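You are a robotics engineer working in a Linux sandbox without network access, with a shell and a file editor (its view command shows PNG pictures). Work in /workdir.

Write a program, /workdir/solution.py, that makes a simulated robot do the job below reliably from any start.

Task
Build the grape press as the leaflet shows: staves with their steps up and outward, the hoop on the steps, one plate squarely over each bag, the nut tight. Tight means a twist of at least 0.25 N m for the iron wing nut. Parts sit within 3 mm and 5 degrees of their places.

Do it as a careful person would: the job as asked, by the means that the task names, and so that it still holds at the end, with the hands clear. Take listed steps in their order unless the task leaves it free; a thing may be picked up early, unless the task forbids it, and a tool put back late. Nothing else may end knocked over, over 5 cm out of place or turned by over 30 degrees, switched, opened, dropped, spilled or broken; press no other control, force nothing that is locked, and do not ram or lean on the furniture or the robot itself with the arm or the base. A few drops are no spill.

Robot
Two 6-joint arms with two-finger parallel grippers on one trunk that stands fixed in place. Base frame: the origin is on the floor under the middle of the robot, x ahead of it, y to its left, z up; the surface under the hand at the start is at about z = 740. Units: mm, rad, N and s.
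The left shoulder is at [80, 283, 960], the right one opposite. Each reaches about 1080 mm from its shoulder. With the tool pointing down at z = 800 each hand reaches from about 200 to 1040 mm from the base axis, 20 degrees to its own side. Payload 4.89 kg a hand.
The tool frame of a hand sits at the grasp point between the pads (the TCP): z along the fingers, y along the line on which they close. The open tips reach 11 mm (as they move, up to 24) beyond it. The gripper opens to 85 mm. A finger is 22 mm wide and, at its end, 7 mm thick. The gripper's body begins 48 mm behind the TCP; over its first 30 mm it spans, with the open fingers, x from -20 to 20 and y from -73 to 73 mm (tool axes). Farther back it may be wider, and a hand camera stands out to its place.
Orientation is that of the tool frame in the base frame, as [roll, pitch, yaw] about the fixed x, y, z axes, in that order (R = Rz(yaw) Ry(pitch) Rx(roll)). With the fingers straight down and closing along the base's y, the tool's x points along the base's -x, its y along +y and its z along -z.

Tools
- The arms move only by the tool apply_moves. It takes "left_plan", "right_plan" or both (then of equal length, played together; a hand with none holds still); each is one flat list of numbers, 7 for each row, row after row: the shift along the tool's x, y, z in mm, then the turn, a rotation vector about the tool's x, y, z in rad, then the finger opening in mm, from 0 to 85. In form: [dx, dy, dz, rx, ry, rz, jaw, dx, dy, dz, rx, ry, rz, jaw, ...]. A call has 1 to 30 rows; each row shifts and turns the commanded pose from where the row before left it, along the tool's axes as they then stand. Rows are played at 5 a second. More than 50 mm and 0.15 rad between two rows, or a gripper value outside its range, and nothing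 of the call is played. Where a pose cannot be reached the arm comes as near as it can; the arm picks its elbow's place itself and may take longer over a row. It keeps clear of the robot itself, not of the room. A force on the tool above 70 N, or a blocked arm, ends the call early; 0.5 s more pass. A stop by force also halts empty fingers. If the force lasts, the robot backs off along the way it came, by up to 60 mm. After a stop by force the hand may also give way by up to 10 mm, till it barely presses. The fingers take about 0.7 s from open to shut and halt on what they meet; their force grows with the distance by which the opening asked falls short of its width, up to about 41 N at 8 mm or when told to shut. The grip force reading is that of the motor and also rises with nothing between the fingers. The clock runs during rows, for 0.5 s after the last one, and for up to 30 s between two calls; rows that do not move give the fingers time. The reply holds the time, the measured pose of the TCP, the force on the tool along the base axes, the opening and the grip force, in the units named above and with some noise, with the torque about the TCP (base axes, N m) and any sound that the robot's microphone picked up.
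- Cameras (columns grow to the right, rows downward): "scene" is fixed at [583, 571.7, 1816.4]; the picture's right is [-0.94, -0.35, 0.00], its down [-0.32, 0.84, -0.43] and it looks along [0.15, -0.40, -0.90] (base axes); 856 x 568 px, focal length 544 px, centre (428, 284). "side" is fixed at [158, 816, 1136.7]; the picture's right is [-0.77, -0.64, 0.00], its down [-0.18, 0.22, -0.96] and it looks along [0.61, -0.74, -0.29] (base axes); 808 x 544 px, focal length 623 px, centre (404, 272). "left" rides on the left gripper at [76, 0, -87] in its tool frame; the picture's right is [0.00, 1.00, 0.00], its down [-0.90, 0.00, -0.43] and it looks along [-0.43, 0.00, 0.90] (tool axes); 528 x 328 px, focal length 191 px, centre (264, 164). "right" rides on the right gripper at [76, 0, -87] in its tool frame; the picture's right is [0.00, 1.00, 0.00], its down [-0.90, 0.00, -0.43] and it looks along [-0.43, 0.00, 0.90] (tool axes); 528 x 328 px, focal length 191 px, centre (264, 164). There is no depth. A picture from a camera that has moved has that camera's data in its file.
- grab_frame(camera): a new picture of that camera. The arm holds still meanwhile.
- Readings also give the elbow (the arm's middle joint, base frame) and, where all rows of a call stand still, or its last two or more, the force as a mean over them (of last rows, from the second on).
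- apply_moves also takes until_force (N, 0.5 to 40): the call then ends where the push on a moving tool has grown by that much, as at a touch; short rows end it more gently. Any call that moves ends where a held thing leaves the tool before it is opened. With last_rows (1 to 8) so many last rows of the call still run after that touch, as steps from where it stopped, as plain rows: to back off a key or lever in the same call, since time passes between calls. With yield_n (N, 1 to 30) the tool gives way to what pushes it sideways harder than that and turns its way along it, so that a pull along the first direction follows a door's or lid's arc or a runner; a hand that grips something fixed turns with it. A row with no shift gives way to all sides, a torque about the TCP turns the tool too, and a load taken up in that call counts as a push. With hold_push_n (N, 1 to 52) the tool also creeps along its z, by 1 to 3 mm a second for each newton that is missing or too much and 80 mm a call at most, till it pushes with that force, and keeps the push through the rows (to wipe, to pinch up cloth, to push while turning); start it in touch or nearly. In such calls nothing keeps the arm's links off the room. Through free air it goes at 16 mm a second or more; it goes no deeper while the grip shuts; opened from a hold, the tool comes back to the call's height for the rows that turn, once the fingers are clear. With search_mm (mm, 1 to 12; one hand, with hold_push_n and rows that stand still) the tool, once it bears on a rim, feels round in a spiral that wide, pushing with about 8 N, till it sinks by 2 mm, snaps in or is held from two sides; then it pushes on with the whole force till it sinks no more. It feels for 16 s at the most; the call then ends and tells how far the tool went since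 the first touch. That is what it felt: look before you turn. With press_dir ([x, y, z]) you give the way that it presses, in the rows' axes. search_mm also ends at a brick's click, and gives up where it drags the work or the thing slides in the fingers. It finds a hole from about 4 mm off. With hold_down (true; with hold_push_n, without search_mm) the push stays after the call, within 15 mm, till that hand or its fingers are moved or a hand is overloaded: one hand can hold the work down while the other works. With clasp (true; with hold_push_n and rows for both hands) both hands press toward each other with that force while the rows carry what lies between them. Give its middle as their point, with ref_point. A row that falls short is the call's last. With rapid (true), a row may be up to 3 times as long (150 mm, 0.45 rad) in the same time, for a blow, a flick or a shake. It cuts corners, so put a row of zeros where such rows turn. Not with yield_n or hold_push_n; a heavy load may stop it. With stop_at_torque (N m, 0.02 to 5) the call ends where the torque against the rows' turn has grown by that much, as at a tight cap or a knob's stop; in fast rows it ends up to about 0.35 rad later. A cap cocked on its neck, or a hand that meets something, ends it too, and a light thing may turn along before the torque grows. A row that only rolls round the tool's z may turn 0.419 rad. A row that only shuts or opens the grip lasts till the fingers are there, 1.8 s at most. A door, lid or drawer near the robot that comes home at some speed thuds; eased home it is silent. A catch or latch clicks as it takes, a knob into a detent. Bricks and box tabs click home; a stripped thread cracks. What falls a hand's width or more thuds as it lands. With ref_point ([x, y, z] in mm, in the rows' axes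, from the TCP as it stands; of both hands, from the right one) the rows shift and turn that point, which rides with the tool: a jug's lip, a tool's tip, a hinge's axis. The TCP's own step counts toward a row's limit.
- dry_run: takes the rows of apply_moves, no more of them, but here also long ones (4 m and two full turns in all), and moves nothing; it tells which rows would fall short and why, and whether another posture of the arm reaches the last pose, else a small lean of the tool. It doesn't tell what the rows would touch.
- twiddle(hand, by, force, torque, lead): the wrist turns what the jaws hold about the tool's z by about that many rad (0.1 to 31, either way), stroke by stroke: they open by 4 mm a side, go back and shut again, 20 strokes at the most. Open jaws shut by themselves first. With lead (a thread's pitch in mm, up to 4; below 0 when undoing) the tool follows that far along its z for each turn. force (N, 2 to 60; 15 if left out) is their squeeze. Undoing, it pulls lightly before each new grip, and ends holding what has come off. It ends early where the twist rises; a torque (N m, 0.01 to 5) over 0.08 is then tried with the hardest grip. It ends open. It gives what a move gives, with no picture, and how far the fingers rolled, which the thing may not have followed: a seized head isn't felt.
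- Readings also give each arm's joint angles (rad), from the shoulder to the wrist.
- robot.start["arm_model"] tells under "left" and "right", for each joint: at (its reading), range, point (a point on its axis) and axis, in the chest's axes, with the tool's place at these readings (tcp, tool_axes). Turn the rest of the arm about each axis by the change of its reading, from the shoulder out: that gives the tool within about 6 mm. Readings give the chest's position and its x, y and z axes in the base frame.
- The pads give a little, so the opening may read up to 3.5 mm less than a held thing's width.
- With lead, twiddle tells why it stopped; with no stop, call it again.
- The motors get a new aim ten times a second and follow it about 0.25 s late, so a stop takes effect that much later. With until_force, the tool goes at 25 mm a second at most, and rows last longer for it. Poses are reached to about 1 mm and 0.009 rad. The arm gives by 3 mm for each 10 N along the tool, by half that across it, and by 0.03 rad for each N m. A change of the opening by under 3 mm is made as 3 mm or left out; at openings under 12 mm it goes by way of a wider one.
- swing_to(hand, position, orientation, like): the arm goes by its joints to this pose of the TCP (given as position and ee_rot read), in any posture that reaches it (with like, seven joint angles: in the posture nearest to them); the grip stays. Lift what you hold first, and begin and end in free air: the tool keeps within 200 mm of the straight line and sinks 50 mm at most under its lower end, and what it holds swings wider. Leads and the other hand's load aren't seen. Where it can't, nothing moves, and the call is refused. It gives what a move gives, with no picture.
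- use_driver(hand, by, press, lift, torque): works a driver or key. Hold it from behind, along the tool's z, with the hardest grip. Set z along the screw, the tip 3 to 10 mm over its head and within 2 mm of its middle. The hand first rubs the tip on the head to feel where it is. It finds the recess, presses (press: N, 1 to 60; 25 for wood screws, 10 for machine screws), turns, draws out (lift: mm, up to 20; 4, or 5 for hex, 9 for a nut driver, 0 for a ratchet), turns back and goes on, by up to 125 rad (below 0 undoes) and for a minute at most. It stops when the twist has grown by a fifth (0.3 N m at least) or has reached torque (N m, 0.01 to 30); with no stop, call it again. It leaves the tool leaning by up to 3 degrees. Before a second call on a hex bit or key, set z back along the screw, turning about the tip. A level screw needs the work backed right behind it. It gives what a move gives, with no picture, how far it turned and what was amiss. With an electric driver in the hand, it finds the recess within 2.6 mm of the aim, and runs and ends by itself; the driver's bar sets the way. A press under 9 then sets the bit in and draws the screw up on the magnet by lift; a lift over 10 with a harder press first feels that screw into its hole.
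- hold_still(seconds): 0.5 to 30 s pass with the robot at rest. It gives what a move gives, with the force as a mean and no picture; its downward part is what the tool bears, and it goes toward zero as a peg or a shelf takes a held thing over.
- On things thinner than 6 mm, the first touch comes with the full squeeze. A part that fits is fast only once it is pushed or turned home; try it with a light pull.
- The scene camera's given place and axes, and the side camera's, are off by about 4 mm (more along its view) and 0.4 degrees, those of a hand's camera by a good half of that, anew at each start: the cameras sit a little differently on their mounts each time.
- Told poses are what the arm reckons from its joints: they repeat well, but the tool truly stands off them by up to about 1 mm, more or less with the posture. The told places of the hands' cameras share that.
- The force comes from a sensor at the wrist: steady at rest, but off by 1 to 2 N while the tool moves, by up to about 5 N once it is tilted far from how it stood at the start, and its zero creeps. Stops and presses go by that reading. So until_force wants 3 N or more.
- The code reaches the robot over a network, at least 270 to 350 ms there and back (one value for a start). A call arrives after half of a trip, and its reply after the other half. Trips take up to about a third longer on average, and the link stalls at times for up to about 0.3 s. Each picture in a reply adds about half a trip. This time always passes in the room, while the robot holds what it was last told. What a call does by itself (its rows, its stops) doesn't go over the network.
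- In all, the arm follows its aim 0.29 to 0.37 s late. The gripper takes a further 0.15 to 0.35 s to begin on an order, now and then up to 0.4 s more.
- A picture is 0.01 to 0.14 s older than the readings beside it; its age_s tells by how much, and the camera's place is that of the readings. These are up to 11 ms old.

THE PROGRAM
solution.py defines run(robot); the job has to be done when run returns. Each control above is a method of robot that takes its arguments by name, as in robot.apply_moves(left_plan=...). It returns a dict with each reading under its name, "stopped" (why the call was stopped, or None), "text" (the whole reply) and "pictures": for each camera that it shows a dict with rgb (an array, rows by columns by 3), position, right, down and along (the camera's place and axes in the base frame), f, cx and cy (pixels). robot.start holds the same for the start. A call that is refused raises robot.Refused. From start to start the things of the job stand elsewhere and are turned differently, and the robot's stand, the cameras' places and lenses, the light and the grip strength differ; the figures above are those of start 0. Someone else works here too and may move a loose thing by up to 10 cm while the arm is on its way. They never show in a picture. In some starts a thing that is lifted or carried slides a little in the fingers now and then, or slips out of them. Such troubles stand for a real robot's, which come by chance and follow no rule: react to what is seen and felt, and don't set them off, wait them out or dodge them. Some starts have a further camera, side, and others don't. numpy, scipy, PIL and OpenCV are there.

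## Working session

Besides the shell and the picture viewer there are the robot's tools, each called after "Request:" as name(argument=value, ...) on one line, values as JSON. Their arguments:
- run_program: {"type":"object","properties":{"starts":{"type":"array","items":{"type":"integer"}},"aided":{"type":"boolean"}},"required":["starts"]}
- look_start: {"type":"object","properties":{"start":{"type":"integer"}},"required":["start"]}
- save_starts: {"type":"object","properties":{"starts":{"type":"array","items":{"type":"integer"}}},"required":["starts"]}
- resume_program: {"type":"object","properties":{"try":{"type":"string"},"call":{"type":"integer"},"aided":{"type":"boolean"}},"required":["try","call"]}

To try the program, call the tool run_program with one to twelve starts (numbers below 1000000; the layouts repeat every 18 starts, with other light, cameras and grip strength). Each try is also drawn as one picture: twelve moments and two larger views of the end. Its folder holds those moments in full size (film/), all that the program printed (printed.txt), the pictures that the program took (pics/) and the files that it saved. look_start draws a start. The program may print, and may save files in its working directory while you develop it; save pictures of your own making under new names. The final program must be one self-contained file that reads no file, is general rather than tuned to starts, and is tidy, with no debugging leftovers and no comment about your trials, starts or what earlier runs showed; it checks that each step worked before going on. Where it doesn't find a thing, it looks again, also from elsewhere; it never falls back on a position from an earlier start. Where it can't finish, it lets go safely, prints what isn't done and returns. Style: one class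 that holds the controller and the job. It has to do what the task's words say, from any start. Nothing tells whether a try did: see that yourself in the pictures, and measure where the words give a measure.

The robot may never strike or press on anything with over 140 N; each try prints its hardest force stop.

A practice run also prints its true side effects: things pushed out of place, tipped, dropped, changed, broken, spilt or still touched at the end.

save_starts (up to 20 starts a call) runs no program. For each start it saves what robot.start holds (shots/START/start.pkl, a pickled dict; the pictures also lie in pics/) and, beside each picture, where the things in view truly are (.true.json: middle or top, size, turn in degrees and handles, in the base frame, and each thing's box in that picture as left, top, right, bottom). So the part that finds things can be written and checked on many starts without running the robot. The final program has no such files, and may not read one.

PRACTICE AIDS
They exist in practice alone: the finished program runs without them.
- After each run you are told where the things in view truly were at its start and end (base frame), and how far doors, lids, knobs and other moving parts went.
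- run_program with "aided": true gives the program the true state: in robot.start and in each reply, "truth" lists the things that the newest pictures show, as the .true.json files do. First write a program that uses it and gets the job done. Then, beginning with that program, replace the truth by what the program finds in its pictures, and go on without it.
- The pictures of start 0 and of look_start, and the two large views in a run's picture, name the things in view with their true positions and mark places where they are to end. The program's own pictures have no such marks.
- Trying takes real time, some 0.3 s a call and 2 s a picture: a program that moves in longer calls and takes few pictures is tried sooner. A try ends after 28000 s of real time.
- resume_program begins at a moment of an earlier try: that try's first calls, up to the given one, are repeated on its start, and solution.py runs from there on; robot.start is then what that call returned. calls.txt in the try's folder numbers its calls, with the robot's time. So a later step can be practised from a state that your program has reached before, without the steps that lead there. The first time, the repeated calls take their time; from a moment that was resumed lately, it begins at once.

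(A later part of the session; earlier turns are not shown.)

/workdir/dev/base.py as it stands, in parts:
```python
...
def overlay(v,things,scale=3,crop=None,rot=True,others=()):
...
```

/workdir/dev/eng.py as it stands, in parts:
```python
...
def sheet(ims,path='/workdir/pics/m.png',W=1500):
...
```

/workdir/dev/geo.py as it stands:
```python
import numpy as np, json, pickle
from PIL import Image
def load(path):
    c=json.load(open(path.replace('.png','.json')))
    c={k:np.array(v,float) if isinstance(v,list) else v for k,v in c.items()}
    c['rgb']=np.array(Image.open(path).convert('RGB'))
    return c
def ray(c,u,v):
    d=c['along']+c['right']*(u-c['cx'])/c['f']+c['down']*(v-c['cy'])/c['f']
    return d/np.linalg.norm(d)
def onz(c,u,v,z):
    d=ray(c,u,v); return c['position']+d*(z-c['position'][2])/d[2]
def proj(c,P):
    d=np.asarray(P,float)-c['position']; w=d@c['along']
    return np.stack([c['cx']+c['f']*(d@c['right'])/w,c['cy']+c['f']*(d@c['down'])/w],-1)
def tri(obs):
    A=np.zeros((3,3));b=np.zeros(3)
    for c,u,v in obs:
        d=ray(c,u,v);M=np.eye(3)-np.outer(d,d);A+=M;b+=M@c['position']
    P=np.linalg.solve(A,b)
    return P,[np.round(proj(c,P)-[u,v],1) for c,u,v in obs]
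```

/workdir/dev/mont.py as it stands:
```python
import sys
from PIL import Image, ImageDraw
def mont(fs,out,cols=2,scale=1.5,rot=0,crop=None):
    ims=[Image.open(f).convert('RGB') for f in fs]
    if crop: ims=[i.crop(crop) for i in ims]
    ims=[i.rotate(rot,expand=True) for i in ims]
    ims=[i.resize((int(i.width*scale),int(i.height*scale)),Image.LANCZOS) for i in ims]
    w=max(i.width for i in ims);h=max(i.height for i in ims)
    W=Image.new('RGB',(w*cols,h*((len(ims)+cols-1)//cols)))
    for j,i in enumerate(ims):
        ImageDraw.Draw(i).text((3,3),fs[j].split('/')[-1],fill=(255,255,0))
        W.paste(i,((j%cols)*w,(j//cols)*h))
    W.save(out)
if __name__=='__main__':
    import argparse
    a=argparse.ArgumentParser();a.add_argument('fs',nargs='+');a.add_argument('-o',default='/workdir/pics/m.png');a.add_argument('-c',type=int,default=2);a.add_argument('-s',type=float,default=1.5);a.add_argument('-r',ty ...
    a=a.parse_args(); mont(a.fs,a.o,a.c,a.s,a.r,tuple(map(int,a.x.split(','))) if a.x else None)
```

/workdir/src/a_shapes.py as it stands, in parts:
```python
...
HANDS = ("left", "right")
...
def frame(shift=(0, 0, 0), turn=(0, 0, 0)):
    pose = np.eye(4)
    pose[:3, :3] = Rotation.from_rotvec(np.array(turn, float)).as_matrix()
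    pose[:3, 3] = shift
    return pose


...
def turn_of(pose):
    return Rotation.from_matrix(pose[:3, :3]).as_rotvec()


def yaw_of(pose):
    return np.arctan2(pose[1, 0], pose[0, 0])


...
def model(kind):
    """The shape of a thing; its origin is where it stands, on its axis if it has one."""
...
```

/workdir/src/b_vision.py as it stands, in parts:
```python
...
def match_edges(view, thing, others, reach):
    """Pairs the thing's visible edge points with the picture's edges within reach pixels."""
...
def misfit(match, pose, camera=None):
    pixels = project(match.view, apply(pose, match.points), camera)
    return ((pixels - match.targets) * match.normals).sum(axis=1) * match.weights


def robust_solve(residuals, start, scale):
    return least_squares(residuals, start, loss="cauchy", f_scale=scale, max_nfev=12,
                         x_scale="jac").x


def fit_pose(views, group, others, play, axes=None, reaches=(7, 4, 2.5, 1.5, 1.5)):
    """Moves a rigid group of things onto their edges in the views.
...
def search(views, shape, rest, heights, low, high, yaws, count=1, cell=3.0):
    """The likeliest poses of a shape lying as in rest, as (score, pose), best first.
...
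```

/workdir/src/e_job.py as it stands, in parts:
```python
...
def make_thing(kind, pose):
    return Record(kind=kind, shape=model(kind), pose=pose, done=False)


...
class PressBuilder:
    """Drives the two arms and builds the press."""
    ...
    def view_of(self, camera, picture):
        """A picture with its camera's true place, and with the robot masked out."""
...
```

```bash
cd /workdir; cut -c1-200 runs/007_start0/printed.txt | head -40; cd dev; python mont.py ../runs/007_start0/pics/0{0[1-9],[1-9]?}_{left,right}.png -c 4 -s 0.85 -r 180 2>/dev/null || python mont.py $(ls ../runs/007_start0/pics/*_{left,right}.png | grep -v 000_) -c 4 -s 0.85 -r 180
```

```text
#1 t4 r n14 [ 430.2 -479.8 1110.6] F [0.4, 0.9, -0.4] w 85.2 0.0   
#2 t7 l n9 [ 689.6  431.8 1110. ] F [-0.5, 0.0, -0.2] w 85.2 0.0   
#3 grab_frame left
#4 t11 l n12 [ 739.9  190.7 1109.8] F [-0.1, 0.0, 0.9] w 85.2 0.1   
#5 grab_frame left
#6 t15 l n13 [690.1   0.9 975.3] F [-0.4, 0.4, -1.0] w 85.2 0.1   
#7 grab_frame left
#8 t22 l n26 [690.1   0.9 975.4] F [0.0, 0.1, -0.2] w 85.2 0.1   
#9 grab_frame left
#10 t27 l n15 [690.1   0.8 975.4] F [-0.1, -0.4, 0.0] w 85.2 0.1   
#11 grab_frame left
#12 t33 l n24 [689.8   1.  949.7] F [0.0, 0.4, -0.5] w 85.2 0.0   
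#13 t35 l n6 [689.9   1.  890.2] F [-0.4, 0.5, 0.6] w 85.2 0.0   
#14 grab_frame left
#15 t41 l n20 [ 429.3  479.6 1109.9] F [0.0, 0.4, 0.6] w 85.2 0.0   
#16 t44 r n12 [ 689.7 -429.  1109.9] F [0.0, 0.0, -0.3] w 85.2 0.0   
#17 grab_frame right
#18 t48 r n12 [ 740.3 -188.5 1109.7] F [0.9, 0.4, -0.1] w 85.2 0.0   
#19 grab_frame right
#20 t52 r n13 [690.1   0.7 974.9] F [0.5, 0.4, -0.5] w 85.2 0.0   
#21 grab_frame right
#22 t59 r n26 [690.1   0.9 975. ] F [0.2, 0.3, 0.1] w 85.2 0.1   
#23 grab_frame right
#24 t64 r n15 [690.3   1.2 975.3] F [-0.1, 0.4, -0.7] w 85.2 0.2   
#25 grab_frame right
#26 t70 r n24 [689.8   1.5 950.3] F [1.3, 1.0, 0.3] w 85.2 0.0   
#27 t72 r n6 [690.1   0.6 890.6] F [1.1, 0.7, -0.2] w 85.2 0.1   
#28 grab_frame right
#29 t78 r n21 [ 430.2 -479.1 1110.1] F [1.0, 0.1, 0.1] w 85.2 0.1   
#30 grab_frame scene
real time 102 cpu 3
                                                                                                                                                                                                        
```

View /workdir/pics/m.png

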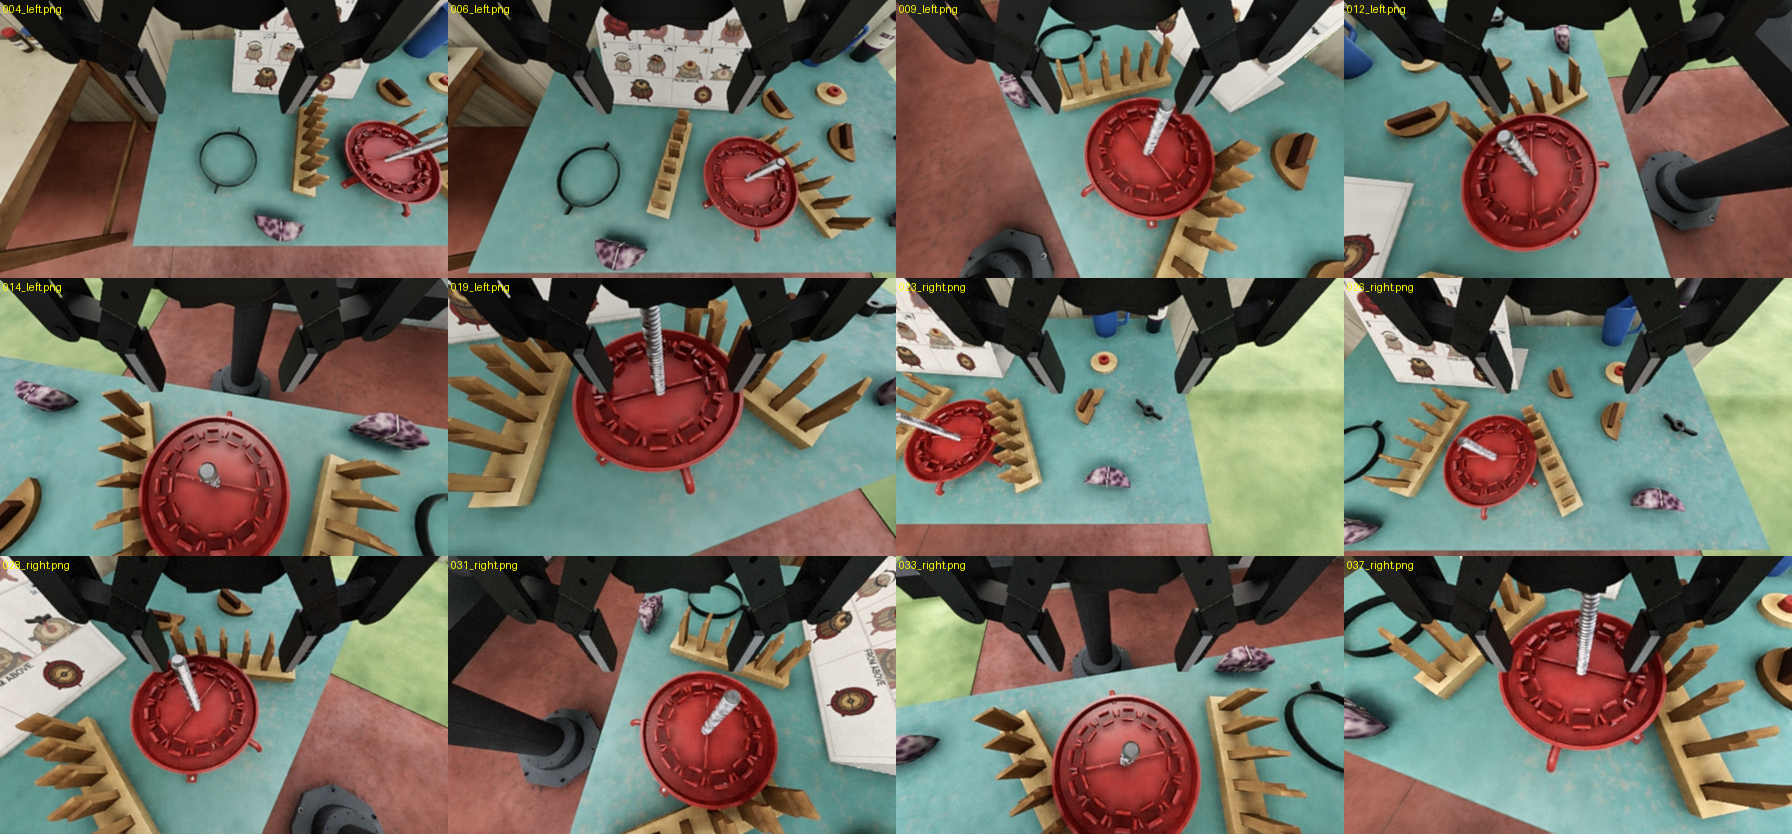

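Request:
run_program(starts=[1,2,5,6,9,11,13,16])

```text
start 1: the program ran to its end; ended at 80 s after 30 calls; force stops 0; side effects: none; picture: runs/008_start1/film.png
truly, at the start (base frame, mm): stave middle [765.0, 281.0, 796.0], turned 158.0 degrees; stave middle [808.0, 264.0, 796.0], turned 158.0 degrees; stave middle [851.0, 246.0, 796.0], turned 158.0 degrees; stave middle [893.0, 229.0, 796.0], turned 158.0 degrees; stave middle [936.0, 212.0, 796.0], turned 158.0 degrees; stave middle [979.0, 195.0, 796.0], turned 158.0 degrees; stave middle [642.0, -48.0, 796.0], turned -179.0 degrees; stave middle [688.0, -47.0, 796.0], turned -179.0 degrees; stave middle [734.0, -46.0, 796.0], turned -179.0 degrees; stave middle [780.0, -45.0, 796.0], turned -179.0 degrees; stave middle [826.0, -44.0, 796.0], turned -179.0 degrees; stave middle [872.0, -43.0, 796.0], turned -179.0 degrees; iron hoop middle [851.0, 476.0, 748.0], turned -111.0 degrees; grape bag middle [668.0, 212.0, 765.0], turned -82.0 degrees; half plate middle [771.0, -223.0, 759.0], turned -89.0 degrees; grape bag middle [641.0, -194.0, 765.0], turned -92.0 degrees
truly, at the end (base frame, mm): stave middle [765.0, 281.0, 796.0], turned 158.0 degrees; stave middle [808.0, 264.0, 796.0], turned 158.0 degrees; stave middle [851.0, 246.0, 796.0], turned 158.0 degrees; stave middle [893.0, 229.0, 796.0], turned 158.0 degrees; stave middle [936.0, 212.0, 796.0], turned 158.0 degrees; stave middle [979.0, 195.0, 796.0], turned 158.0 degrees; stave middle [642.0, -48.0, 796.0], turned -179.0 degrees; stave middle [688.0, -47.0, 796.0], turned -179.0 degrees; stave middle [734.0, -46.0, 796.0], turned -179.0 degrees; stave middle [780.0, -45.0, 796.0], turned -179.0 degrees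; stave middle [826.0, -44.0, 796.0], turned -179.0 degrees; stave middle [872.0, -43.0, 796.0], turned -179.0 degrees; iron hoop middle [851.0, 476.0, 748.0], turned -111.0 degrees; grape bag middle [668.0, 212.0, 765.0], turned -82.0 degrees; half plate middle [771.0, -223.0, 759.0], turned -89.0 degrees; grape bag middle [641.0, -194.0, 765.0], turned -92.0 degrees

start 2: the program ran to its end; ended at 79 s after 30 calls; force stops 0; side effects: none; picture: runs/008_start2/film.png
truly, at the start (base frame, mm): stave middle [554.0, 306.0, 796.0], turned 177.0 degrees; stave middle [600.0, 304.0, 796.0], turned 177.0 degrees; stave middle [646.0, 302.0, 796.0], turned 177.0 degrees; stave middle [692.0, 300.0, 796.0], turned 177.0 degrees; stave middle [738.0, 298.0, 796.0], turned 177.0 degrees; stave middle [784.0, 296.0, 796.0], turned 177.0 degrees; stave middle [511.0, -67.0, 796.0], turned -174.0 degrees; stave middle [557.0, -62.0, 796.0], turned -174.0 degrees; stave middle [603.0, -56.0, 796.0], turned -174.0 degrees; stave middle [649.0, -51.0, 796.0], turned -174.0 degrees; stave middle [694.0, -46.0, 796.0], turned -174.0 degrees; stave middle [740.0, -41.0, 796.0], turned -174.0 degrees; iron hoop middle [730.0, 471.0, 748.0], turned 93.0 degrees; grape bag middle [487.0, 131.0, 765.0], turned -92.0 degrees; half plate middle [730.0, -226.0, 759.0], turned -102.0 degrees; grape bag middle [502.0, -236.0, 765.0], turned -78.0 degrees
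truly, at the end (base frame, mm): stave middle [554.0, 306.0, 796.0], turned 177.0 degrees; stave middle [600.0, 304.0, 796.0], turned 177.0 degrees; stave middle [646.0, 302.0, 796.0], turned 177.0 degrees; stave middle [692.0, 300.0, 796.0], turned 177.0 degrees; stave middle [738.0, 298.0, 796.0], turned 177.0 degrees; stave middle [784.0, 296.0, 796.0], turned 177.0 degrees; stave middle [511.0, -67.0, 796.0], turned -174.0 degrees; stave middle [557.0, -62.0, 796.0], turned -174.0 degrees; stave middle [603.0, -56.0, 796.0], turned -174.0 degrees; stave middle [649.0, -51.0, 796.0], turned -174.0 degrees; stave middle [694.0, -46.0, 796.0], turned -174.0 degrees; stave middle [740.0, -41.0, 796.0], turned -174.0 degrees; iron hoop middle [730.0, 471.0, 748.0], turned 93.0 degrees; grape bag middle [487.0, 131.0, 765.0], turned -92.0 degrees; half plate middle [730.0, -226.0, 759.0], turned -102.0 degrees; grape bag middle [502.0, -236.0, 765.0], turned -78.0 degrees

start 5: the program ran to its end; ended at 80 s after 30 calls; force stops 0; side effects: none; picture: runs/008_start5/film.png
truly, at the start (base frame, mm): stave middle [497.0, 153.0, 796.0], turned -180.0 degrees; stave middle [543.0, 153.0, 796.0], turned -180.0 degrees; stave middle [589.0, 153.0, 796.0], turned -180.0 degrees; stave middle [635.0, 153.0, 796.0], turned -180.0 degrees; stave middle [681.0, 154.0, 796.0], turned -180.0 degrees; stave middle [727.0, 154.0, 796.0], turned -180.0 degrees; stave middle [518.0, -167.0, 796.0], turned -168.0 degrees; stave middle [563.0, -158.0, 796.0], turned -168.0 degrees; stave middle [608.0, -148.0, 796.0], turned -168.0 degrees; stave middle [653.0, -138.0, 796.0], turned -168.0 degrees; stave middle [698.0, -128.0, 796.0], turned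 -168.0 degrees; stave middle [742.0, -118.0, 796.0], turned -168.0 degrees; iron hoop middle [702.0, 343.0, 748.0], turned 1.0 degrees; grape bag middle [840.0, 34.0, 765.0], turned 60.0 degrees; half plate middle [605.0, -316.0, 759.0], turned -91.0 degrees; grape bag middle [522.0, -306.0, 765.0], turned -79.0 degrees
truly, at the end (base frame, mm): stave middle [497.0, 153.0, 796.0], turned -180.0 degrees; stave middle [543.0, 153.0, 796.0], turned -180.0 degrees; stave middle [589.0, 153.0, 796.0], turned -180.0 degrees; stave middle [635.0, 153.0, 796.0], turned -180.0 degrees; stave middle [681.0, 154.0, 796.0], turned -180.0 degrees; stave middle [727.0, 154.0, 796.0], turned -180.0 degrees; stave middle [518.0, -167.0, 796.0], turned -168.0 degrees; stave middle [563.0, -158.0, 796.0], turned -168.0 degrees; stave middle [608.0, -148.0, 796.0], turned -168.0 degrees; stave middle [653.0, -138.0, 796.0], turned -168.0 degrees; stave middle [698.0, -128.0, 796.0], turned -168.0 degrees; stave middle [742.0, -118.0, 796.0], turned -168.0 degrees; iron hoop middle [702.0, 343.0, 748.0], turned 1.0 degrees; grape bag middle [840.0, 34.0, 765.0], turned 60.0 degrees; half plate middle [605.0, -316.0, 759.0], turned -91.0 degrees; grape bag middle [522.0, -306.0, 765.0], turned -79.0 degrees

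start 6: the program ran to its end; ended at 79 s after 30 calls; force stops 0; side effects: none; picture: runs/008_start6/film.png
truly, at the start (base frame, mm): stave middle [608.0, 226.0, 796.0], turned 179.0 degrees; stave middle [654.0, 226.0, 796.0], turned 179.0 degrees; stave middle [700.0, 225.0, 796.0], turned 179.0 degrees; stave middle [746.0, 224.0, 796.0], turned 179.0 degrees; stave middle [792.0, 223.0, 796.0], turned 179.0 degrees; stave middle [838.0, 222.0, 796.0], turned 179.0 degrees; stave middle [576.0, -143.0, 796.0], turned 176.0 degrees; stave middle [622.0, -145.0, 796.0], turned 176.0 degrees; stave middle [668.0, -148.0, 796.0], turned 176.0 degrees; stave middle [714.0, -151.0, 796.0], turned 176.0 degrees; stave middle [760.0, -154.0, 796.0], turned 176.0 degrees; stave middle [805.0, -157.0, 796.0], turned 176.0 degrees; iron hoop middle [712.0, 458.0, 748.0], turned -152.0 degrees; grape bag middle [527.0, 362.0, 765.0], turned -75.0 degrees; half plate middle [565.0, -300.0, 759.0], turned 37.0 degrees; grape bag middle [800.0, -44.0, 765.0], turned 144.0 degrees
truly, at the end (base frame, mm): stave middle [608.0, 226.0, 796.0], turned 179.0 degrees; stave middle [654.0, 226.0, 796.0], turned 179.0 degrees; stave middle [700.0, 225.0, 796.0], turned 179.0 degrees; stave middle [746.0, 224.0, 796.0], turned 179.0 degrees; stave middle [792.0, 223.0, 796.0], turned 179.0 degrees; stave middle [838.0, 222.0, 796.0], turned 179.0 degrees; stave middle [576.0, -143.0, 796.0], turned 176.0 degrees; stave middle [622.0, -145.0, 796.0], turned 176.0 degrees; stave middle [668.0, -148.0, 796.0], turned 176.0 degrees; stave middle [714.0, -151.0, 796.0], turned 176.0 degrees; stave middle [760.0, -154.0, 796.0], turned 176.0 degrees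; stave middle [805.0, -157.0, 796.0], turned 176.0 degrees; iron hoop middle [712.0, 458.0, 748.0], turned -152.0 degrees; grape bag middle [527.0, 362.0, 765.0], turned -75.0 degrees; half plate middle [565.0, -300.0, 759.0], turned 37.0 degrees; grape bag middle [800.0, -44.0, 765.0], turned 144.0 degrees

start 9: the program ran to its end; ended at 80 s after 30 calls; force stops 0; side effects: none; picture: runs/008_start9/film.png
truly, at the start (base frame, mm): stave middle [610.0, 124.0, 796.0], turned -174.0 degrees; stave middle [655.0, 129.0, 796.0], turned -174.0 degrees; stave middle [701.0, 133.0, 796.0], turned -174.0 degrees; stave middle [747.0, 138.0, 796.0], turned -174.0 degrees; stave middle [793.0, 143.0, 796.0], turned -174.0 degrees; stave middle [838.0, 148.0, 796.0], turned -174.0 degrees; stave middle [546.0, -248.0, 796.0], turned -178.0 degrees; stave middle [592.0, -246.0, 796.0], turned -178.0 degrees; stave middle [638.0, -245.0, 796.0], turned -178.0 degrees; stave middle [684.0, -243.0, 796.0], turned -178.0 degrees; stave middle [730.0, -242.0, 796.0], turned -178.0 degrees; stave middle [776.0, -240.0, 796.0], turned -178.0 degrees; iron hoop middle [806.0, 309.0, 748.0], turned -162.0 degrees; grape bag middle [593.0, 259.0, 765.0], turned 32.0 degrees; half plate middle [663.0, -399.0, 759.0], turned -108.0 degrees; grape bag middle [562.0, -378.0, 765.0], turned -87.0 degrees
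truly, at the end (base frame, mm): stave middle [610.0, 124.0, 796.0], turned -174.0 degrees; stave middle [655.0, 129.0, 796.0], turned -174.0 degrees; stave middle [701.0, 133.0, 796.0], turned -174.0 degrees; stave middle [747.0, 138.0, 796.0], turned -174.0 degrees; stave middle [793.0, 143.0, 796.0], turned -174.0 degrees; stave middle [838.0, 148.0, 796.0], turned -174.0 degrees; stave middle [546.0, -248.0, 796.0], turned -178.0 degrees; stave middle [592.0, -246.0, 796.0], turned -178.0 degrees; stave middle [638.0, -245.0, 796.0], turned -178.0 degrees; stave middle [684.0, -243.0, 796.0], turned -178.0 degrees; stave middle [730.0, -242.0, 796.0], turned -178.0 degrees; stave middle [776.0, -240.0, 796.0], turned -178.0 degrees; iron hoop middle [806.0, 309.0, 748.0], turned -162.0 degrees; grape bag middle [593.0, 259.0, 765.0], turned 32.0 degrees; half plate middle [663.0, -399.0, 759.0], turned -108.0 degrees; grape bag middle [562.0, -378.0, 765.0], turned -87.0 degrees

start 11: the program ran to its end; ended at 78 s after 30 calls; force stops 0; side effects: none; picture: runs/008_start11/film.png
truly, at the start (base frame, mm): stave middle [670.0, 111.0, 796.0], turned 179.0 degrees; stave middle [716.0, 111.0, 796.0], turned 179.0 degrees; stave middle [762.0, 110.0, 796.0], turned 179.0 degrees; stave middle [808.0, 109.0, 796.0], turned 179.0 degrees; stave middle [854.0, 108.0, 796.0], turned 179.0 degrees; stave middle [900.0, 107.0, 796.0], turned 179.0 degrees; stave middle [694.0, -252.0, 796.0], turned -177.0 degrees; stave middle [739.0, -249.0, 796.0], turned -177.0 degrees; stave middle [785.0, -247.0, 796.0], turned -177.0 degrees; stave middle [831.0, -244.0, 796.0], turned -177.0 degrees; stave middle [877.0, -242.0, 796.0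], turned -177.0 degrees; stave middle [923.0, -239.0, 796.0], turned -177.0 degrees; iron hoop middle [814.0, 320.0, 748.0], turned -92.0 degrees; grape bag middle [671.0, 274.0, 765.0], turned -88.0 degrees; half plate middle [1026.0, -440.0, 759.0], turned -97.0 degrees; grape bag middle [686.0, -391.0, 765.0], turned -61.0 degrees
truly, at the end (base frame, mm): stave middle [670.0, 111.0, 796.0], turned 179.0 degrees; stave middle [716.0, 111.0, 796.0], turned 179.0 degrees; stave middle [762.0, 110.0, 796.0], turned 179.0 degrees; stave middle [808.0, 109.0, 796.0], turned 179.0 degrees; stave middle [854.0, 108.0, 796.0], turned 179.0 degrees; stave middle [900.0, 107.0, 796.0], turned 179.0 degrees; stave middle [694.0, -252.0, 796.0], turned -177.0 degrees; stave middle [739.0, -249.0, 796.0], turned -177.0 degrees; stave middle [785.0, -247.0, 796.0], turned -177.0 degrees; stave middle [831.0, -244.0, 796.0], turned -177.0 degrees; stave middle [877.0, -242.0, 796.0], turned -177.0 degrees; stave middle [923.0, -239.0, 796.0], turned -177.0 degrees; iron hoop middle [814.0, 320.0, 748.0], turned -92.0 degrees; grape bag middle [671.0, 274.0, 765.0], turned -88.0 degrees; half plate middle [1026.0, -440.0, 759.0], turned -97.0 degrees; grape bag middle [686.0, -391.0, 765.0], turned -61.0 degrees

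start 13: the program ran to its end; ended at 80 s after 30 calls; force stops 0; side effects: none; picture: runs/008_start13/film.png
truly, at the start (base frame, mm): stave middle [524.0, 225.0, 796.0], turned 166.0 degrees; stave middle [569.0, 214.0, 796.0], turned 166.0 degrees; stave middle [614.0, 203.0, 796.0], turned 166.0 degrees; stave middle [658.0, 192.0, 796.0], turned 166.0 degrees; stave middle [703.0, 181.0, 796.0], turned 166.0 degrees; stave middle [748.0, 171.0, 796.0], turned 166.0 degrees; stave middle [510.0, -108.0, 796.0], turned -175.0 degrees; stave middle [555.0, -104.0, 796.0], turned -175.0 degrees; stave middle [601.0, -100.0, 796.0], turned -175.0 degrees; stave middle [647.0, -96.0, 796.0], turned -175.0 degrees; stave middle [693.0, -92.0, 796.0], turned -175.0 degrees; stave middle [739.0, -88.0, 796.0], turned -175.0 degrees; iron hoop middle [662.0, 411.0, 748.0], turned 109.0 degrees; grape bag middle [495.0, 355.0, 765.0], turned 89.0 degrees; half plate middle [615.0, -268.0, 759.0], turned -89.0 degrees; grape bag middle [519.0, -335.0, 765.0], turned -106.0 degrees
truly, at the end (base frame, mm): stave middle [524.0, 225.0, 796.0], turned 166.0 degrees; stave middle [569.0, 214.0, 796.0], turned 166.0 degrees; stave middle [614.0, 203.0, 796.0], turned 166.0 degrees; stave middle [658.0, 192.0, 796.0], turned 166.0 degrees; stave middle [703.0, 181.0, 796.0], turned 166.0 degrees; stave middle [748.0, 171.0, 796.0], turned 166.0 degrees; stave middle [510.0, -108.0, 796.0], turned -175.0 degrees; stave middle [555.0, -104.0, 796.0], turned -175.0 degrees; stave middle [601.0, -100.0, 796.0], turned -175.0 degrees; stave middle [647.0, -96.0, 796.0], turned -175.0 degrees; stave middle [693.0, -92.0, 796.0], turned -175.0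 degrees; stave middle [739.0, -88.0, 796.0], turned -175.0 degrees; iron hoop middle [662.0, 411.0, 748.0], turned 109.0 degrees; grape bag middle [495.0, 355.0, 765.0], turned 89.0 degrees; half plate middle [615.0, -268.0, 759.0], turned -89.0 degrees; grape bag middle [519.0, -335.0, 765.0], turned -106.0 degrees

start 16: the program ran to its end; ended at 80 s after 30 calls; force stops 0; side effects: none; picture: runs/008_start16/film.png
truly, at the start (base frame, mm): stave middle [575.0, 169.0, 796.0], turned -180.0 degrees; stave middle [621.0, 170.0, 796.0], turned -180.0 degrees; stave middle [667.0, 170.0, 796.0], turned -180.0 degrees; stave middle [713.0, 170.0, 796.0], turned -180.0 degrees; stave middle [759.0, 170.0, 796.0], turned -180.0 degrees; stave middle [805.0, 170.0, 796.0], turned -180.0 degrees; stave middle [540.0, -161.0, 796.0], turned -168.0 degrees; stave middle [585.0, -152.0, 796.0], turned -168.0 degrees; stave middle [630.0, -143.0, 796.0], turned -168.0 degrees; stave middle [675.0, -133.0, 796.0], turned -168.0 degrees; stave middle [720.0, -124.0, 796.0], turned -168.0 degrees; stave middle [765.0, -114.0, 796.0], turned -168.0 degrees; iron hoop middle [703.0, 444.0, 748.0], turned 152.0 degrees; grape bag middle [505.0, 251.0, 765.0], turned -82.0 degrees; half plate middle [537.0, -284.0, 759.0], turned -88.0 degrees; grape bag middle [505.0, -447.0, 765.0], turned -72.0 degrees
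truly, at the end (base frame, mm): stave middle [575.0, 169.0, 796.0], turned -180.0 degrees; stave middle [621.0, 170.0, 796.0], turned -180.0 degrees; stave middle [667.0, 170.0, 796.0], turned -180.0 degrees; stave middle [713.0, 170.0, 796.0], turned -180.0 degrees; stave middle [759.0, 170.0, 796.0], turned -180.0 degrees; stave middle [805.0, 170.0, 796.0], turned -180.0 degrees; stave middle [540.0, -161.0, 796.0], turned -168.0 degrees; stave middle [585.0, -152.0, 796.0], turned -168.0 degrees; stave middle [630.0, -143.0, 796.0], turned -168.0 degrees; stave middle [675.0, -133.0, 796.0], turned -168.0 degrees; stave middle [720.0, -124.0, 796.0], turned -168.0 degrees; stave middle [765.0, -114.0, 796.0], turned -168.0 degrees; iron hoop middle [703.0, 444.0, 748.0], turned 152.0 degrees; grape bag middle [505.0, 251.0, 765.0], turned -82.0 degrees; half plate middle [537.0, -284.0, 759.0], turned -88.0 degrees; grape bag middle [505.0, -447.0, 765.0], turned -72.0 degrees
```

```bash
cd /workdir; grep -h "real time" runs/008*/printed.txt; grep -l Traceback runs/008*/printed.txt
```

```text
real time 108 cpu 3
real time 103 cpu 3
real time 99 cpu 3
real time 94 cpu 3
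real time 109 cpu 3
real time 97 cpu 3
real time 108 cpu 3
real time 108 cpu 3
```

```bash
cd /workdir; cat >> dev/base.py <<'EOF'
def load_log(run):
    L=pickle.load(open(f'/workdir/runs/{run}/log.pkl','rb'))
    files={}
    for f in sorted(glob.glob(f'/workdir/runs/{run}/pics/*.png')):
        files.setdefault(os.path.basename(f)[4:-4],[]).append(f)
    for name,kw,d in L:
        if isinstance(d,str): continue
        for c,p in d['pictures'].items():
            k=[f for f in files[c] if np.abs(np.array(json.load(open(f[:-3]+'json'))['position'])-p['position']).max()<0.06][0]
            files[c].remove(k);p['rgb']=cv2.imread(k)[...,::-1].copy();p['file']=k
    return L
class Replay:
    class Refused(Exception): pass
    def __init__(s,run,at=0):
        s.L=load_log(run);s.start=s.L[0][2];s.n=at
    def __getattr__(s,name):
        def g(**kw):
            s.n+=1
            assert s.L[s.n][0]==name,(s.n,s.L[s.n][0],name)
            return s.L[s.n][2]
        return g
def views_of(run,b=None):
    r=Replay(run);b=b or PressBuilder(r);vs=[]
    for n,(name,kw,d) in enumerate(r.L):
        if isinstance(d,str): continue
        b.reading.update(d)
        for c,p in d['pictures'].items():
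            v=b.view_of(c,p);v.n=n;v.rgb=p['rgb'];vs.append(v)
    return b,vs
def truth(s):
    return json.load(open(glob.glob(f'/workdir/shots/{s%18}/pics/*scene.true.json')[0]))
EOF
cat >> src/b_vision.py <<'EOF'


def calibrate(views, things):
    """Finds how a camera sits off its told place, from views of a fixed group of things."""
    play = np.array([3, 3, 3, 0.006, 0.006, 0.006, 20, 20, 0.2])
    starts = [thing.pose for thing in things]

    def unpacked(values):
        values = values * play
        shift = starts[0] @ frame((*values[6:8], 0), (0, 0, values[8])) @ inv(starts[0])
        return frame(values[:3], values[3:6]), shift

    def residuals(values):
        error, shift = unpacked(values)
        return np.concatenate([misfit(match, shift @ start, match.view.told @ error)
                               for match, start in matches] + [values])

    values = np.zeros(9)
    for reach in (6, 4, 2.5, 1.5, 1.5, 1.5):
        matches = [(match_edges(view, thing, [t for t in things if t is not thing], reach), start)
                   for view in views for thing, start in zip(things, starts)]
        matches = [(match, start) for match, start in matches if match]
        values = robust_solve(residuals, values, max(0.4, reach / 4))
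        error, shift = unpacked(values)
        for view in views:
            view.pose = view.told @ error
        for thing, start in zip(things, starts):
            thing.pose = shift @ start
    return error
EOF
cd dev; cat > t_cal.py <<'EOF'
exec(open('base.py').read())
ims=[]
for run in sorted(glob.glob('../runs/00[78]_*')):
    run=run[8:];b,vs=views_of(run)
    t0=time.time()
    sc,pose=search(vs,model('press'),np.eye(4),[44],(450,-350),(1050,350),[0])[0]
    o=[]
    for h in HANDS:
        hv=[v for v in vs if v.camera==h][-4:]
        th=[make_thing('press',pose),make_thing('spindle',pose)]
        e=calibrate(hv,th)
        sh=fit_pose(hv,th[:1],th[1:],[0]*6,reaches=[1.5])
        per=[]
        for v in hv+[v for v in vs if v.camera==h][1:3]:
            v.pose=v.told@e
            t2=[make_thing(t.kind,t.pose) for t in th]
            fit_pose([v],t2[:1],t2[1:],(3,3,3,0,0,.02),axes=th[0].pose,reaches=(2.5,1.5,1.5));per.append((t2[0].pose-th[0].pose)[:3,3].round(1).tolist())
        print(run,h,f'{sc:.2f}',pose[:2,3],th[0].pose[:2,3],f'{np.degrees(yaw_of(th[0].pose)):.2f}',e[:3,3],turn_of(e)*1000,np.round(sh,2),per,f'{time.time()-t0:.1f}')
        if len(ims)<4: ims+=[overlay(hv[1],th,3,True),overlay(hv[3],th,2.5,True)]
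sheet(ims,W=1500)
EOF
python t_cal.py
```

```text
007_start0 left 0.64 [750.   4.] [750.35  -0.64] 0.16 [-1.1   0.26  0.75] [ 1.14 -0.14  0.02] [   0.81 2523.14] [[-0.1, -0.0, 0.1], [0.1, -0.1, -0.1], [-0.0, 0.1, 0.0], [-0.0, 0.1, 0.0], [1.0, 0.0, 1.7], [0.5, -0.3, 1.5]] 2.3
007_start0 right 0.64 [750.   4.] [750.69  -0.21] 0.09 [ 0.19  0.99 -3.23] [-0.3  -2.62 -1.65] [   0.81 2528.45] [[0.1, 0.0, 0.2], [0.2, -0.1, 0.1], [-0.2, 0.0, -0.2], [-0.1, 0.1, -0.1], [-0.8, 0.1, -1.4], [-0.2, -0.8, 0.2]] 3.8
008_start1 left 0.56 [807. 106.] [800.45 101.41] 0.00 [-1.41 -2.36  1.28] [-2.75 -2.24 -1.05] [   0.84 2526.4 ] [[-0.3, 0.2, 0.4], [-0.2, -0.0, -0.2], [0.2, -0.0, -0.0], [0.1, 0.0, 0.1], [0.4, 0.1, -1.4], [0.2, 0.6, 0.0]] 1.9
008_start1 right 0.56 [807. 106.] [802.49 101.46] 0.93 [-1.05  3.14 -6.79] [0.38 2.72 1.  ] [   0.55 2533.76] [[-0.2, -0.5, -1.3], [-0.9, -0.4, 1.5], [0.0, 0.0, -0.8], [-1.1, 0.4, 1.3], [-2.8, -2.9, 6.8], [-3.3, -2.0, 6.7]] 3.8
008_start11 left 0.67 [807. -56.] [799.93 -50.13] -0.03 [-1.65  0.79  1.04] [1.42 3.56 0.38] [   0.83 2541.11] [[-0.0, 0.0, -0.1], [-0.2, 0.1, 0.1], [-0.0, -0.0, -0.1], [0.0, 0.2, 0.2], [0.0, -0.2, -0.3], [-0.0, 0.0, 0.1]] 2.1
008_start11 right 0.67 [807. -56.] [801.18 -51.77] 0.06 [ 0.19  3.43 -3.57] [11.19 -6.12 -0.42] [   0.66 2533.05] [[-1.5, 0.8, 2.9], [-2.2, 0.0, 3.6], [-1.5, -0.3, 4.0], [-1.5, 1.5, 2.7], [-3.4, 2.0, -0.6], [-2.1, 1.8, -2.9]] 4.0
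008_start13 left 0.56 [651.  49.] [651.5   50.66] -0.17 [ 0.76 -1.82  1.82] [ 4.42 -3.18 -0.62] [   0.84 2527.7 ] [[-0.2, 0.0, 0.4], [0.1, 0.0, -0.2], [-0.0, 0.1, -0.1], [-0.0, -0.1, 0.1], [-1.3, 0.4, 0.2], [-0.6, 0.1, 0.8]] 1.9
008_start13 right 0.56 [651.  49.] [649.65  51.32] -0.20 [ 3.36  1.09 -2.64] [ 0.14 -0.27 -0.5 ] [   0.84 2511.18] [[0.0, 0.1, -0.0], [-0.0, -0.1, 0.2], [-0.2, 0.1, -0.2], [0.0, 0.0, 0.0], [1.6, 0.2, 0.6], [0.4, -0.1, 0.6]] 3.4
008_start16 left 0.64 [654.   4.] [649.98   0.74] 0.28 [-1.31  0.85 -1.68] [0.17 0.14 0.46] [   0.76 2532.36] [[-0.1, 0.1, 0.1], [0.0, 0.1, -0.3], [-0.1, -0.0, 0.0], [0.0, 0.1, 0.0], [1.9, -0.7, 0.2], [0.7, -0.6, 0.8]] 1.9
008_start16 right 0.64 [654.   4.] [649.32   0.6 ] -0.12 [ 0.2  -2.66 -3.81] [ 0.66 -0.89 -0.77] [   0.84 2532.83] [[0.0, -0.0, -0.1], [-0.1, -0.1, 0.2], [-0.0, 0.1, -0.0], [0.1, 0.1, -0.0], [1.0, 0.3, -0.7], [0.5, -0.0, -0.4]] 3.5
008_start2 left 0.65 [654. 103.] [649.43  99.43] -0.27 [ 0.16  0.79 -2.13] [ 0.62 -5.09 -0.32] [   0.83 2528.53] [[-0.0, 0.0, 0.0], [-0.1, -0.1, 0.1], [0.0, 0.0, 0.1], [-0.0, 0.1, -0.1], [-2.1, -0.1, 0.3], [-1.0, 0.4, 1.0]] 2.1
008_start2 right 0.65 [654. 103.] [649.35  98.83] 0.33 [ 0.39 -1.07 -3.25] [-0.5   4.76  0.43] [   0.78 2521.18] [[-0.1, 0.0, -0.1], [-0.1, 0.1, 0.2], [0.0, 0.0, -0.1], [0.0, -0.0, 0.2], [-2.2, 0.4, -0.5], [-1.1, -0.6, 1.1]] 3.9
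008_start5 left 0.53 [657.  16.] [654.81  14.4 ] 0.20 [ 1.41 -1.39  2.03] [-7.16  0.5  -0.13] [   0.33 2537.38] [[-1.4, -1.6, -2.2], [-0.6, 1.0, 1.7], [-0.6, 0.4, -1.4], [-0.5, 0.0, -1.6], [2.7, -8.3, -7.0], [1.4, -5.8, -8.8]] 2.0
008_start5 right 0.53 [657.  16.] [655.33  13.96] -0.16 [-2.28  0.68 -1.29] [-5.26 10.51  0.38] [   0.31 2531.89] [[-0.3, -0.4, -2.1], [-0.2, -1.0, -1.7], [0.1, 0.8, -3.3], [0.3, -1.2, -0.6], [-2.3, -12.1, 13.3], [-1.3, -5.3, 1.9]] 4.0
008_start6 left 0.58 [645.  46.] [650.28  49.58] -0.03 [-2.44  0.7   4.96] [3.78 6.25 0.84] [   0.74 2539.89] [[-0.0, 0.1, 0.4], [-0.0, 0.9, 1.4], [0.3, 0.5, 1.2], [-0.1, 0.5, 0.5], [0.3, 0.0, 0.2], [-0.3, 0.7, 0.9]] 2.1
008_start6 right 0.58 [645.  46.] [650.79  50.06] 0.17 [ 0.48 -1.24  1.48] [ 2.27 -3.04 -0.52] [   0.79 2528.16] [[0.1, 0.0, -0.0], [0.0, 0.1, -0.1], [0.0, -0.0, -0.1], [-0.1, -0.0, 0.1], [-0.6, 0.0, -0.1], [-0.4, -0.6, 0.2]] 3.8
008_start9 left 0.60 [708. -89.] [704.   -95.19] -0.11 [-3.2   0.3   0.37] [-3.83  7.65  0.57] [   0.44 2529.2 ] [[-1.6, -2.3, 0.9], [-1.4, -0.1, 2.2], [-0.2, -1.7, -1.3], [0.3, -0.1, -1.4], [0.8, -11.5, -8.7], [-1.1, -4.6, -4.7]] 1.9
008_start9 right 0.60 [708. -89.] [701.69 -95.26] -0.53 [-5.43  2.27  0.12] [12.89 14.17  0.02] [   0.47 2521.63] [[-1.2, -1.3, 5.4], [-1.6, -1.6, 0.2], [0.5, -0.0, 0.1], [-1.3, 0.1, 1.0], [-1.2, 2.1, -0.1], [-2.7, 1.2, 1.5]] 3.8
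```

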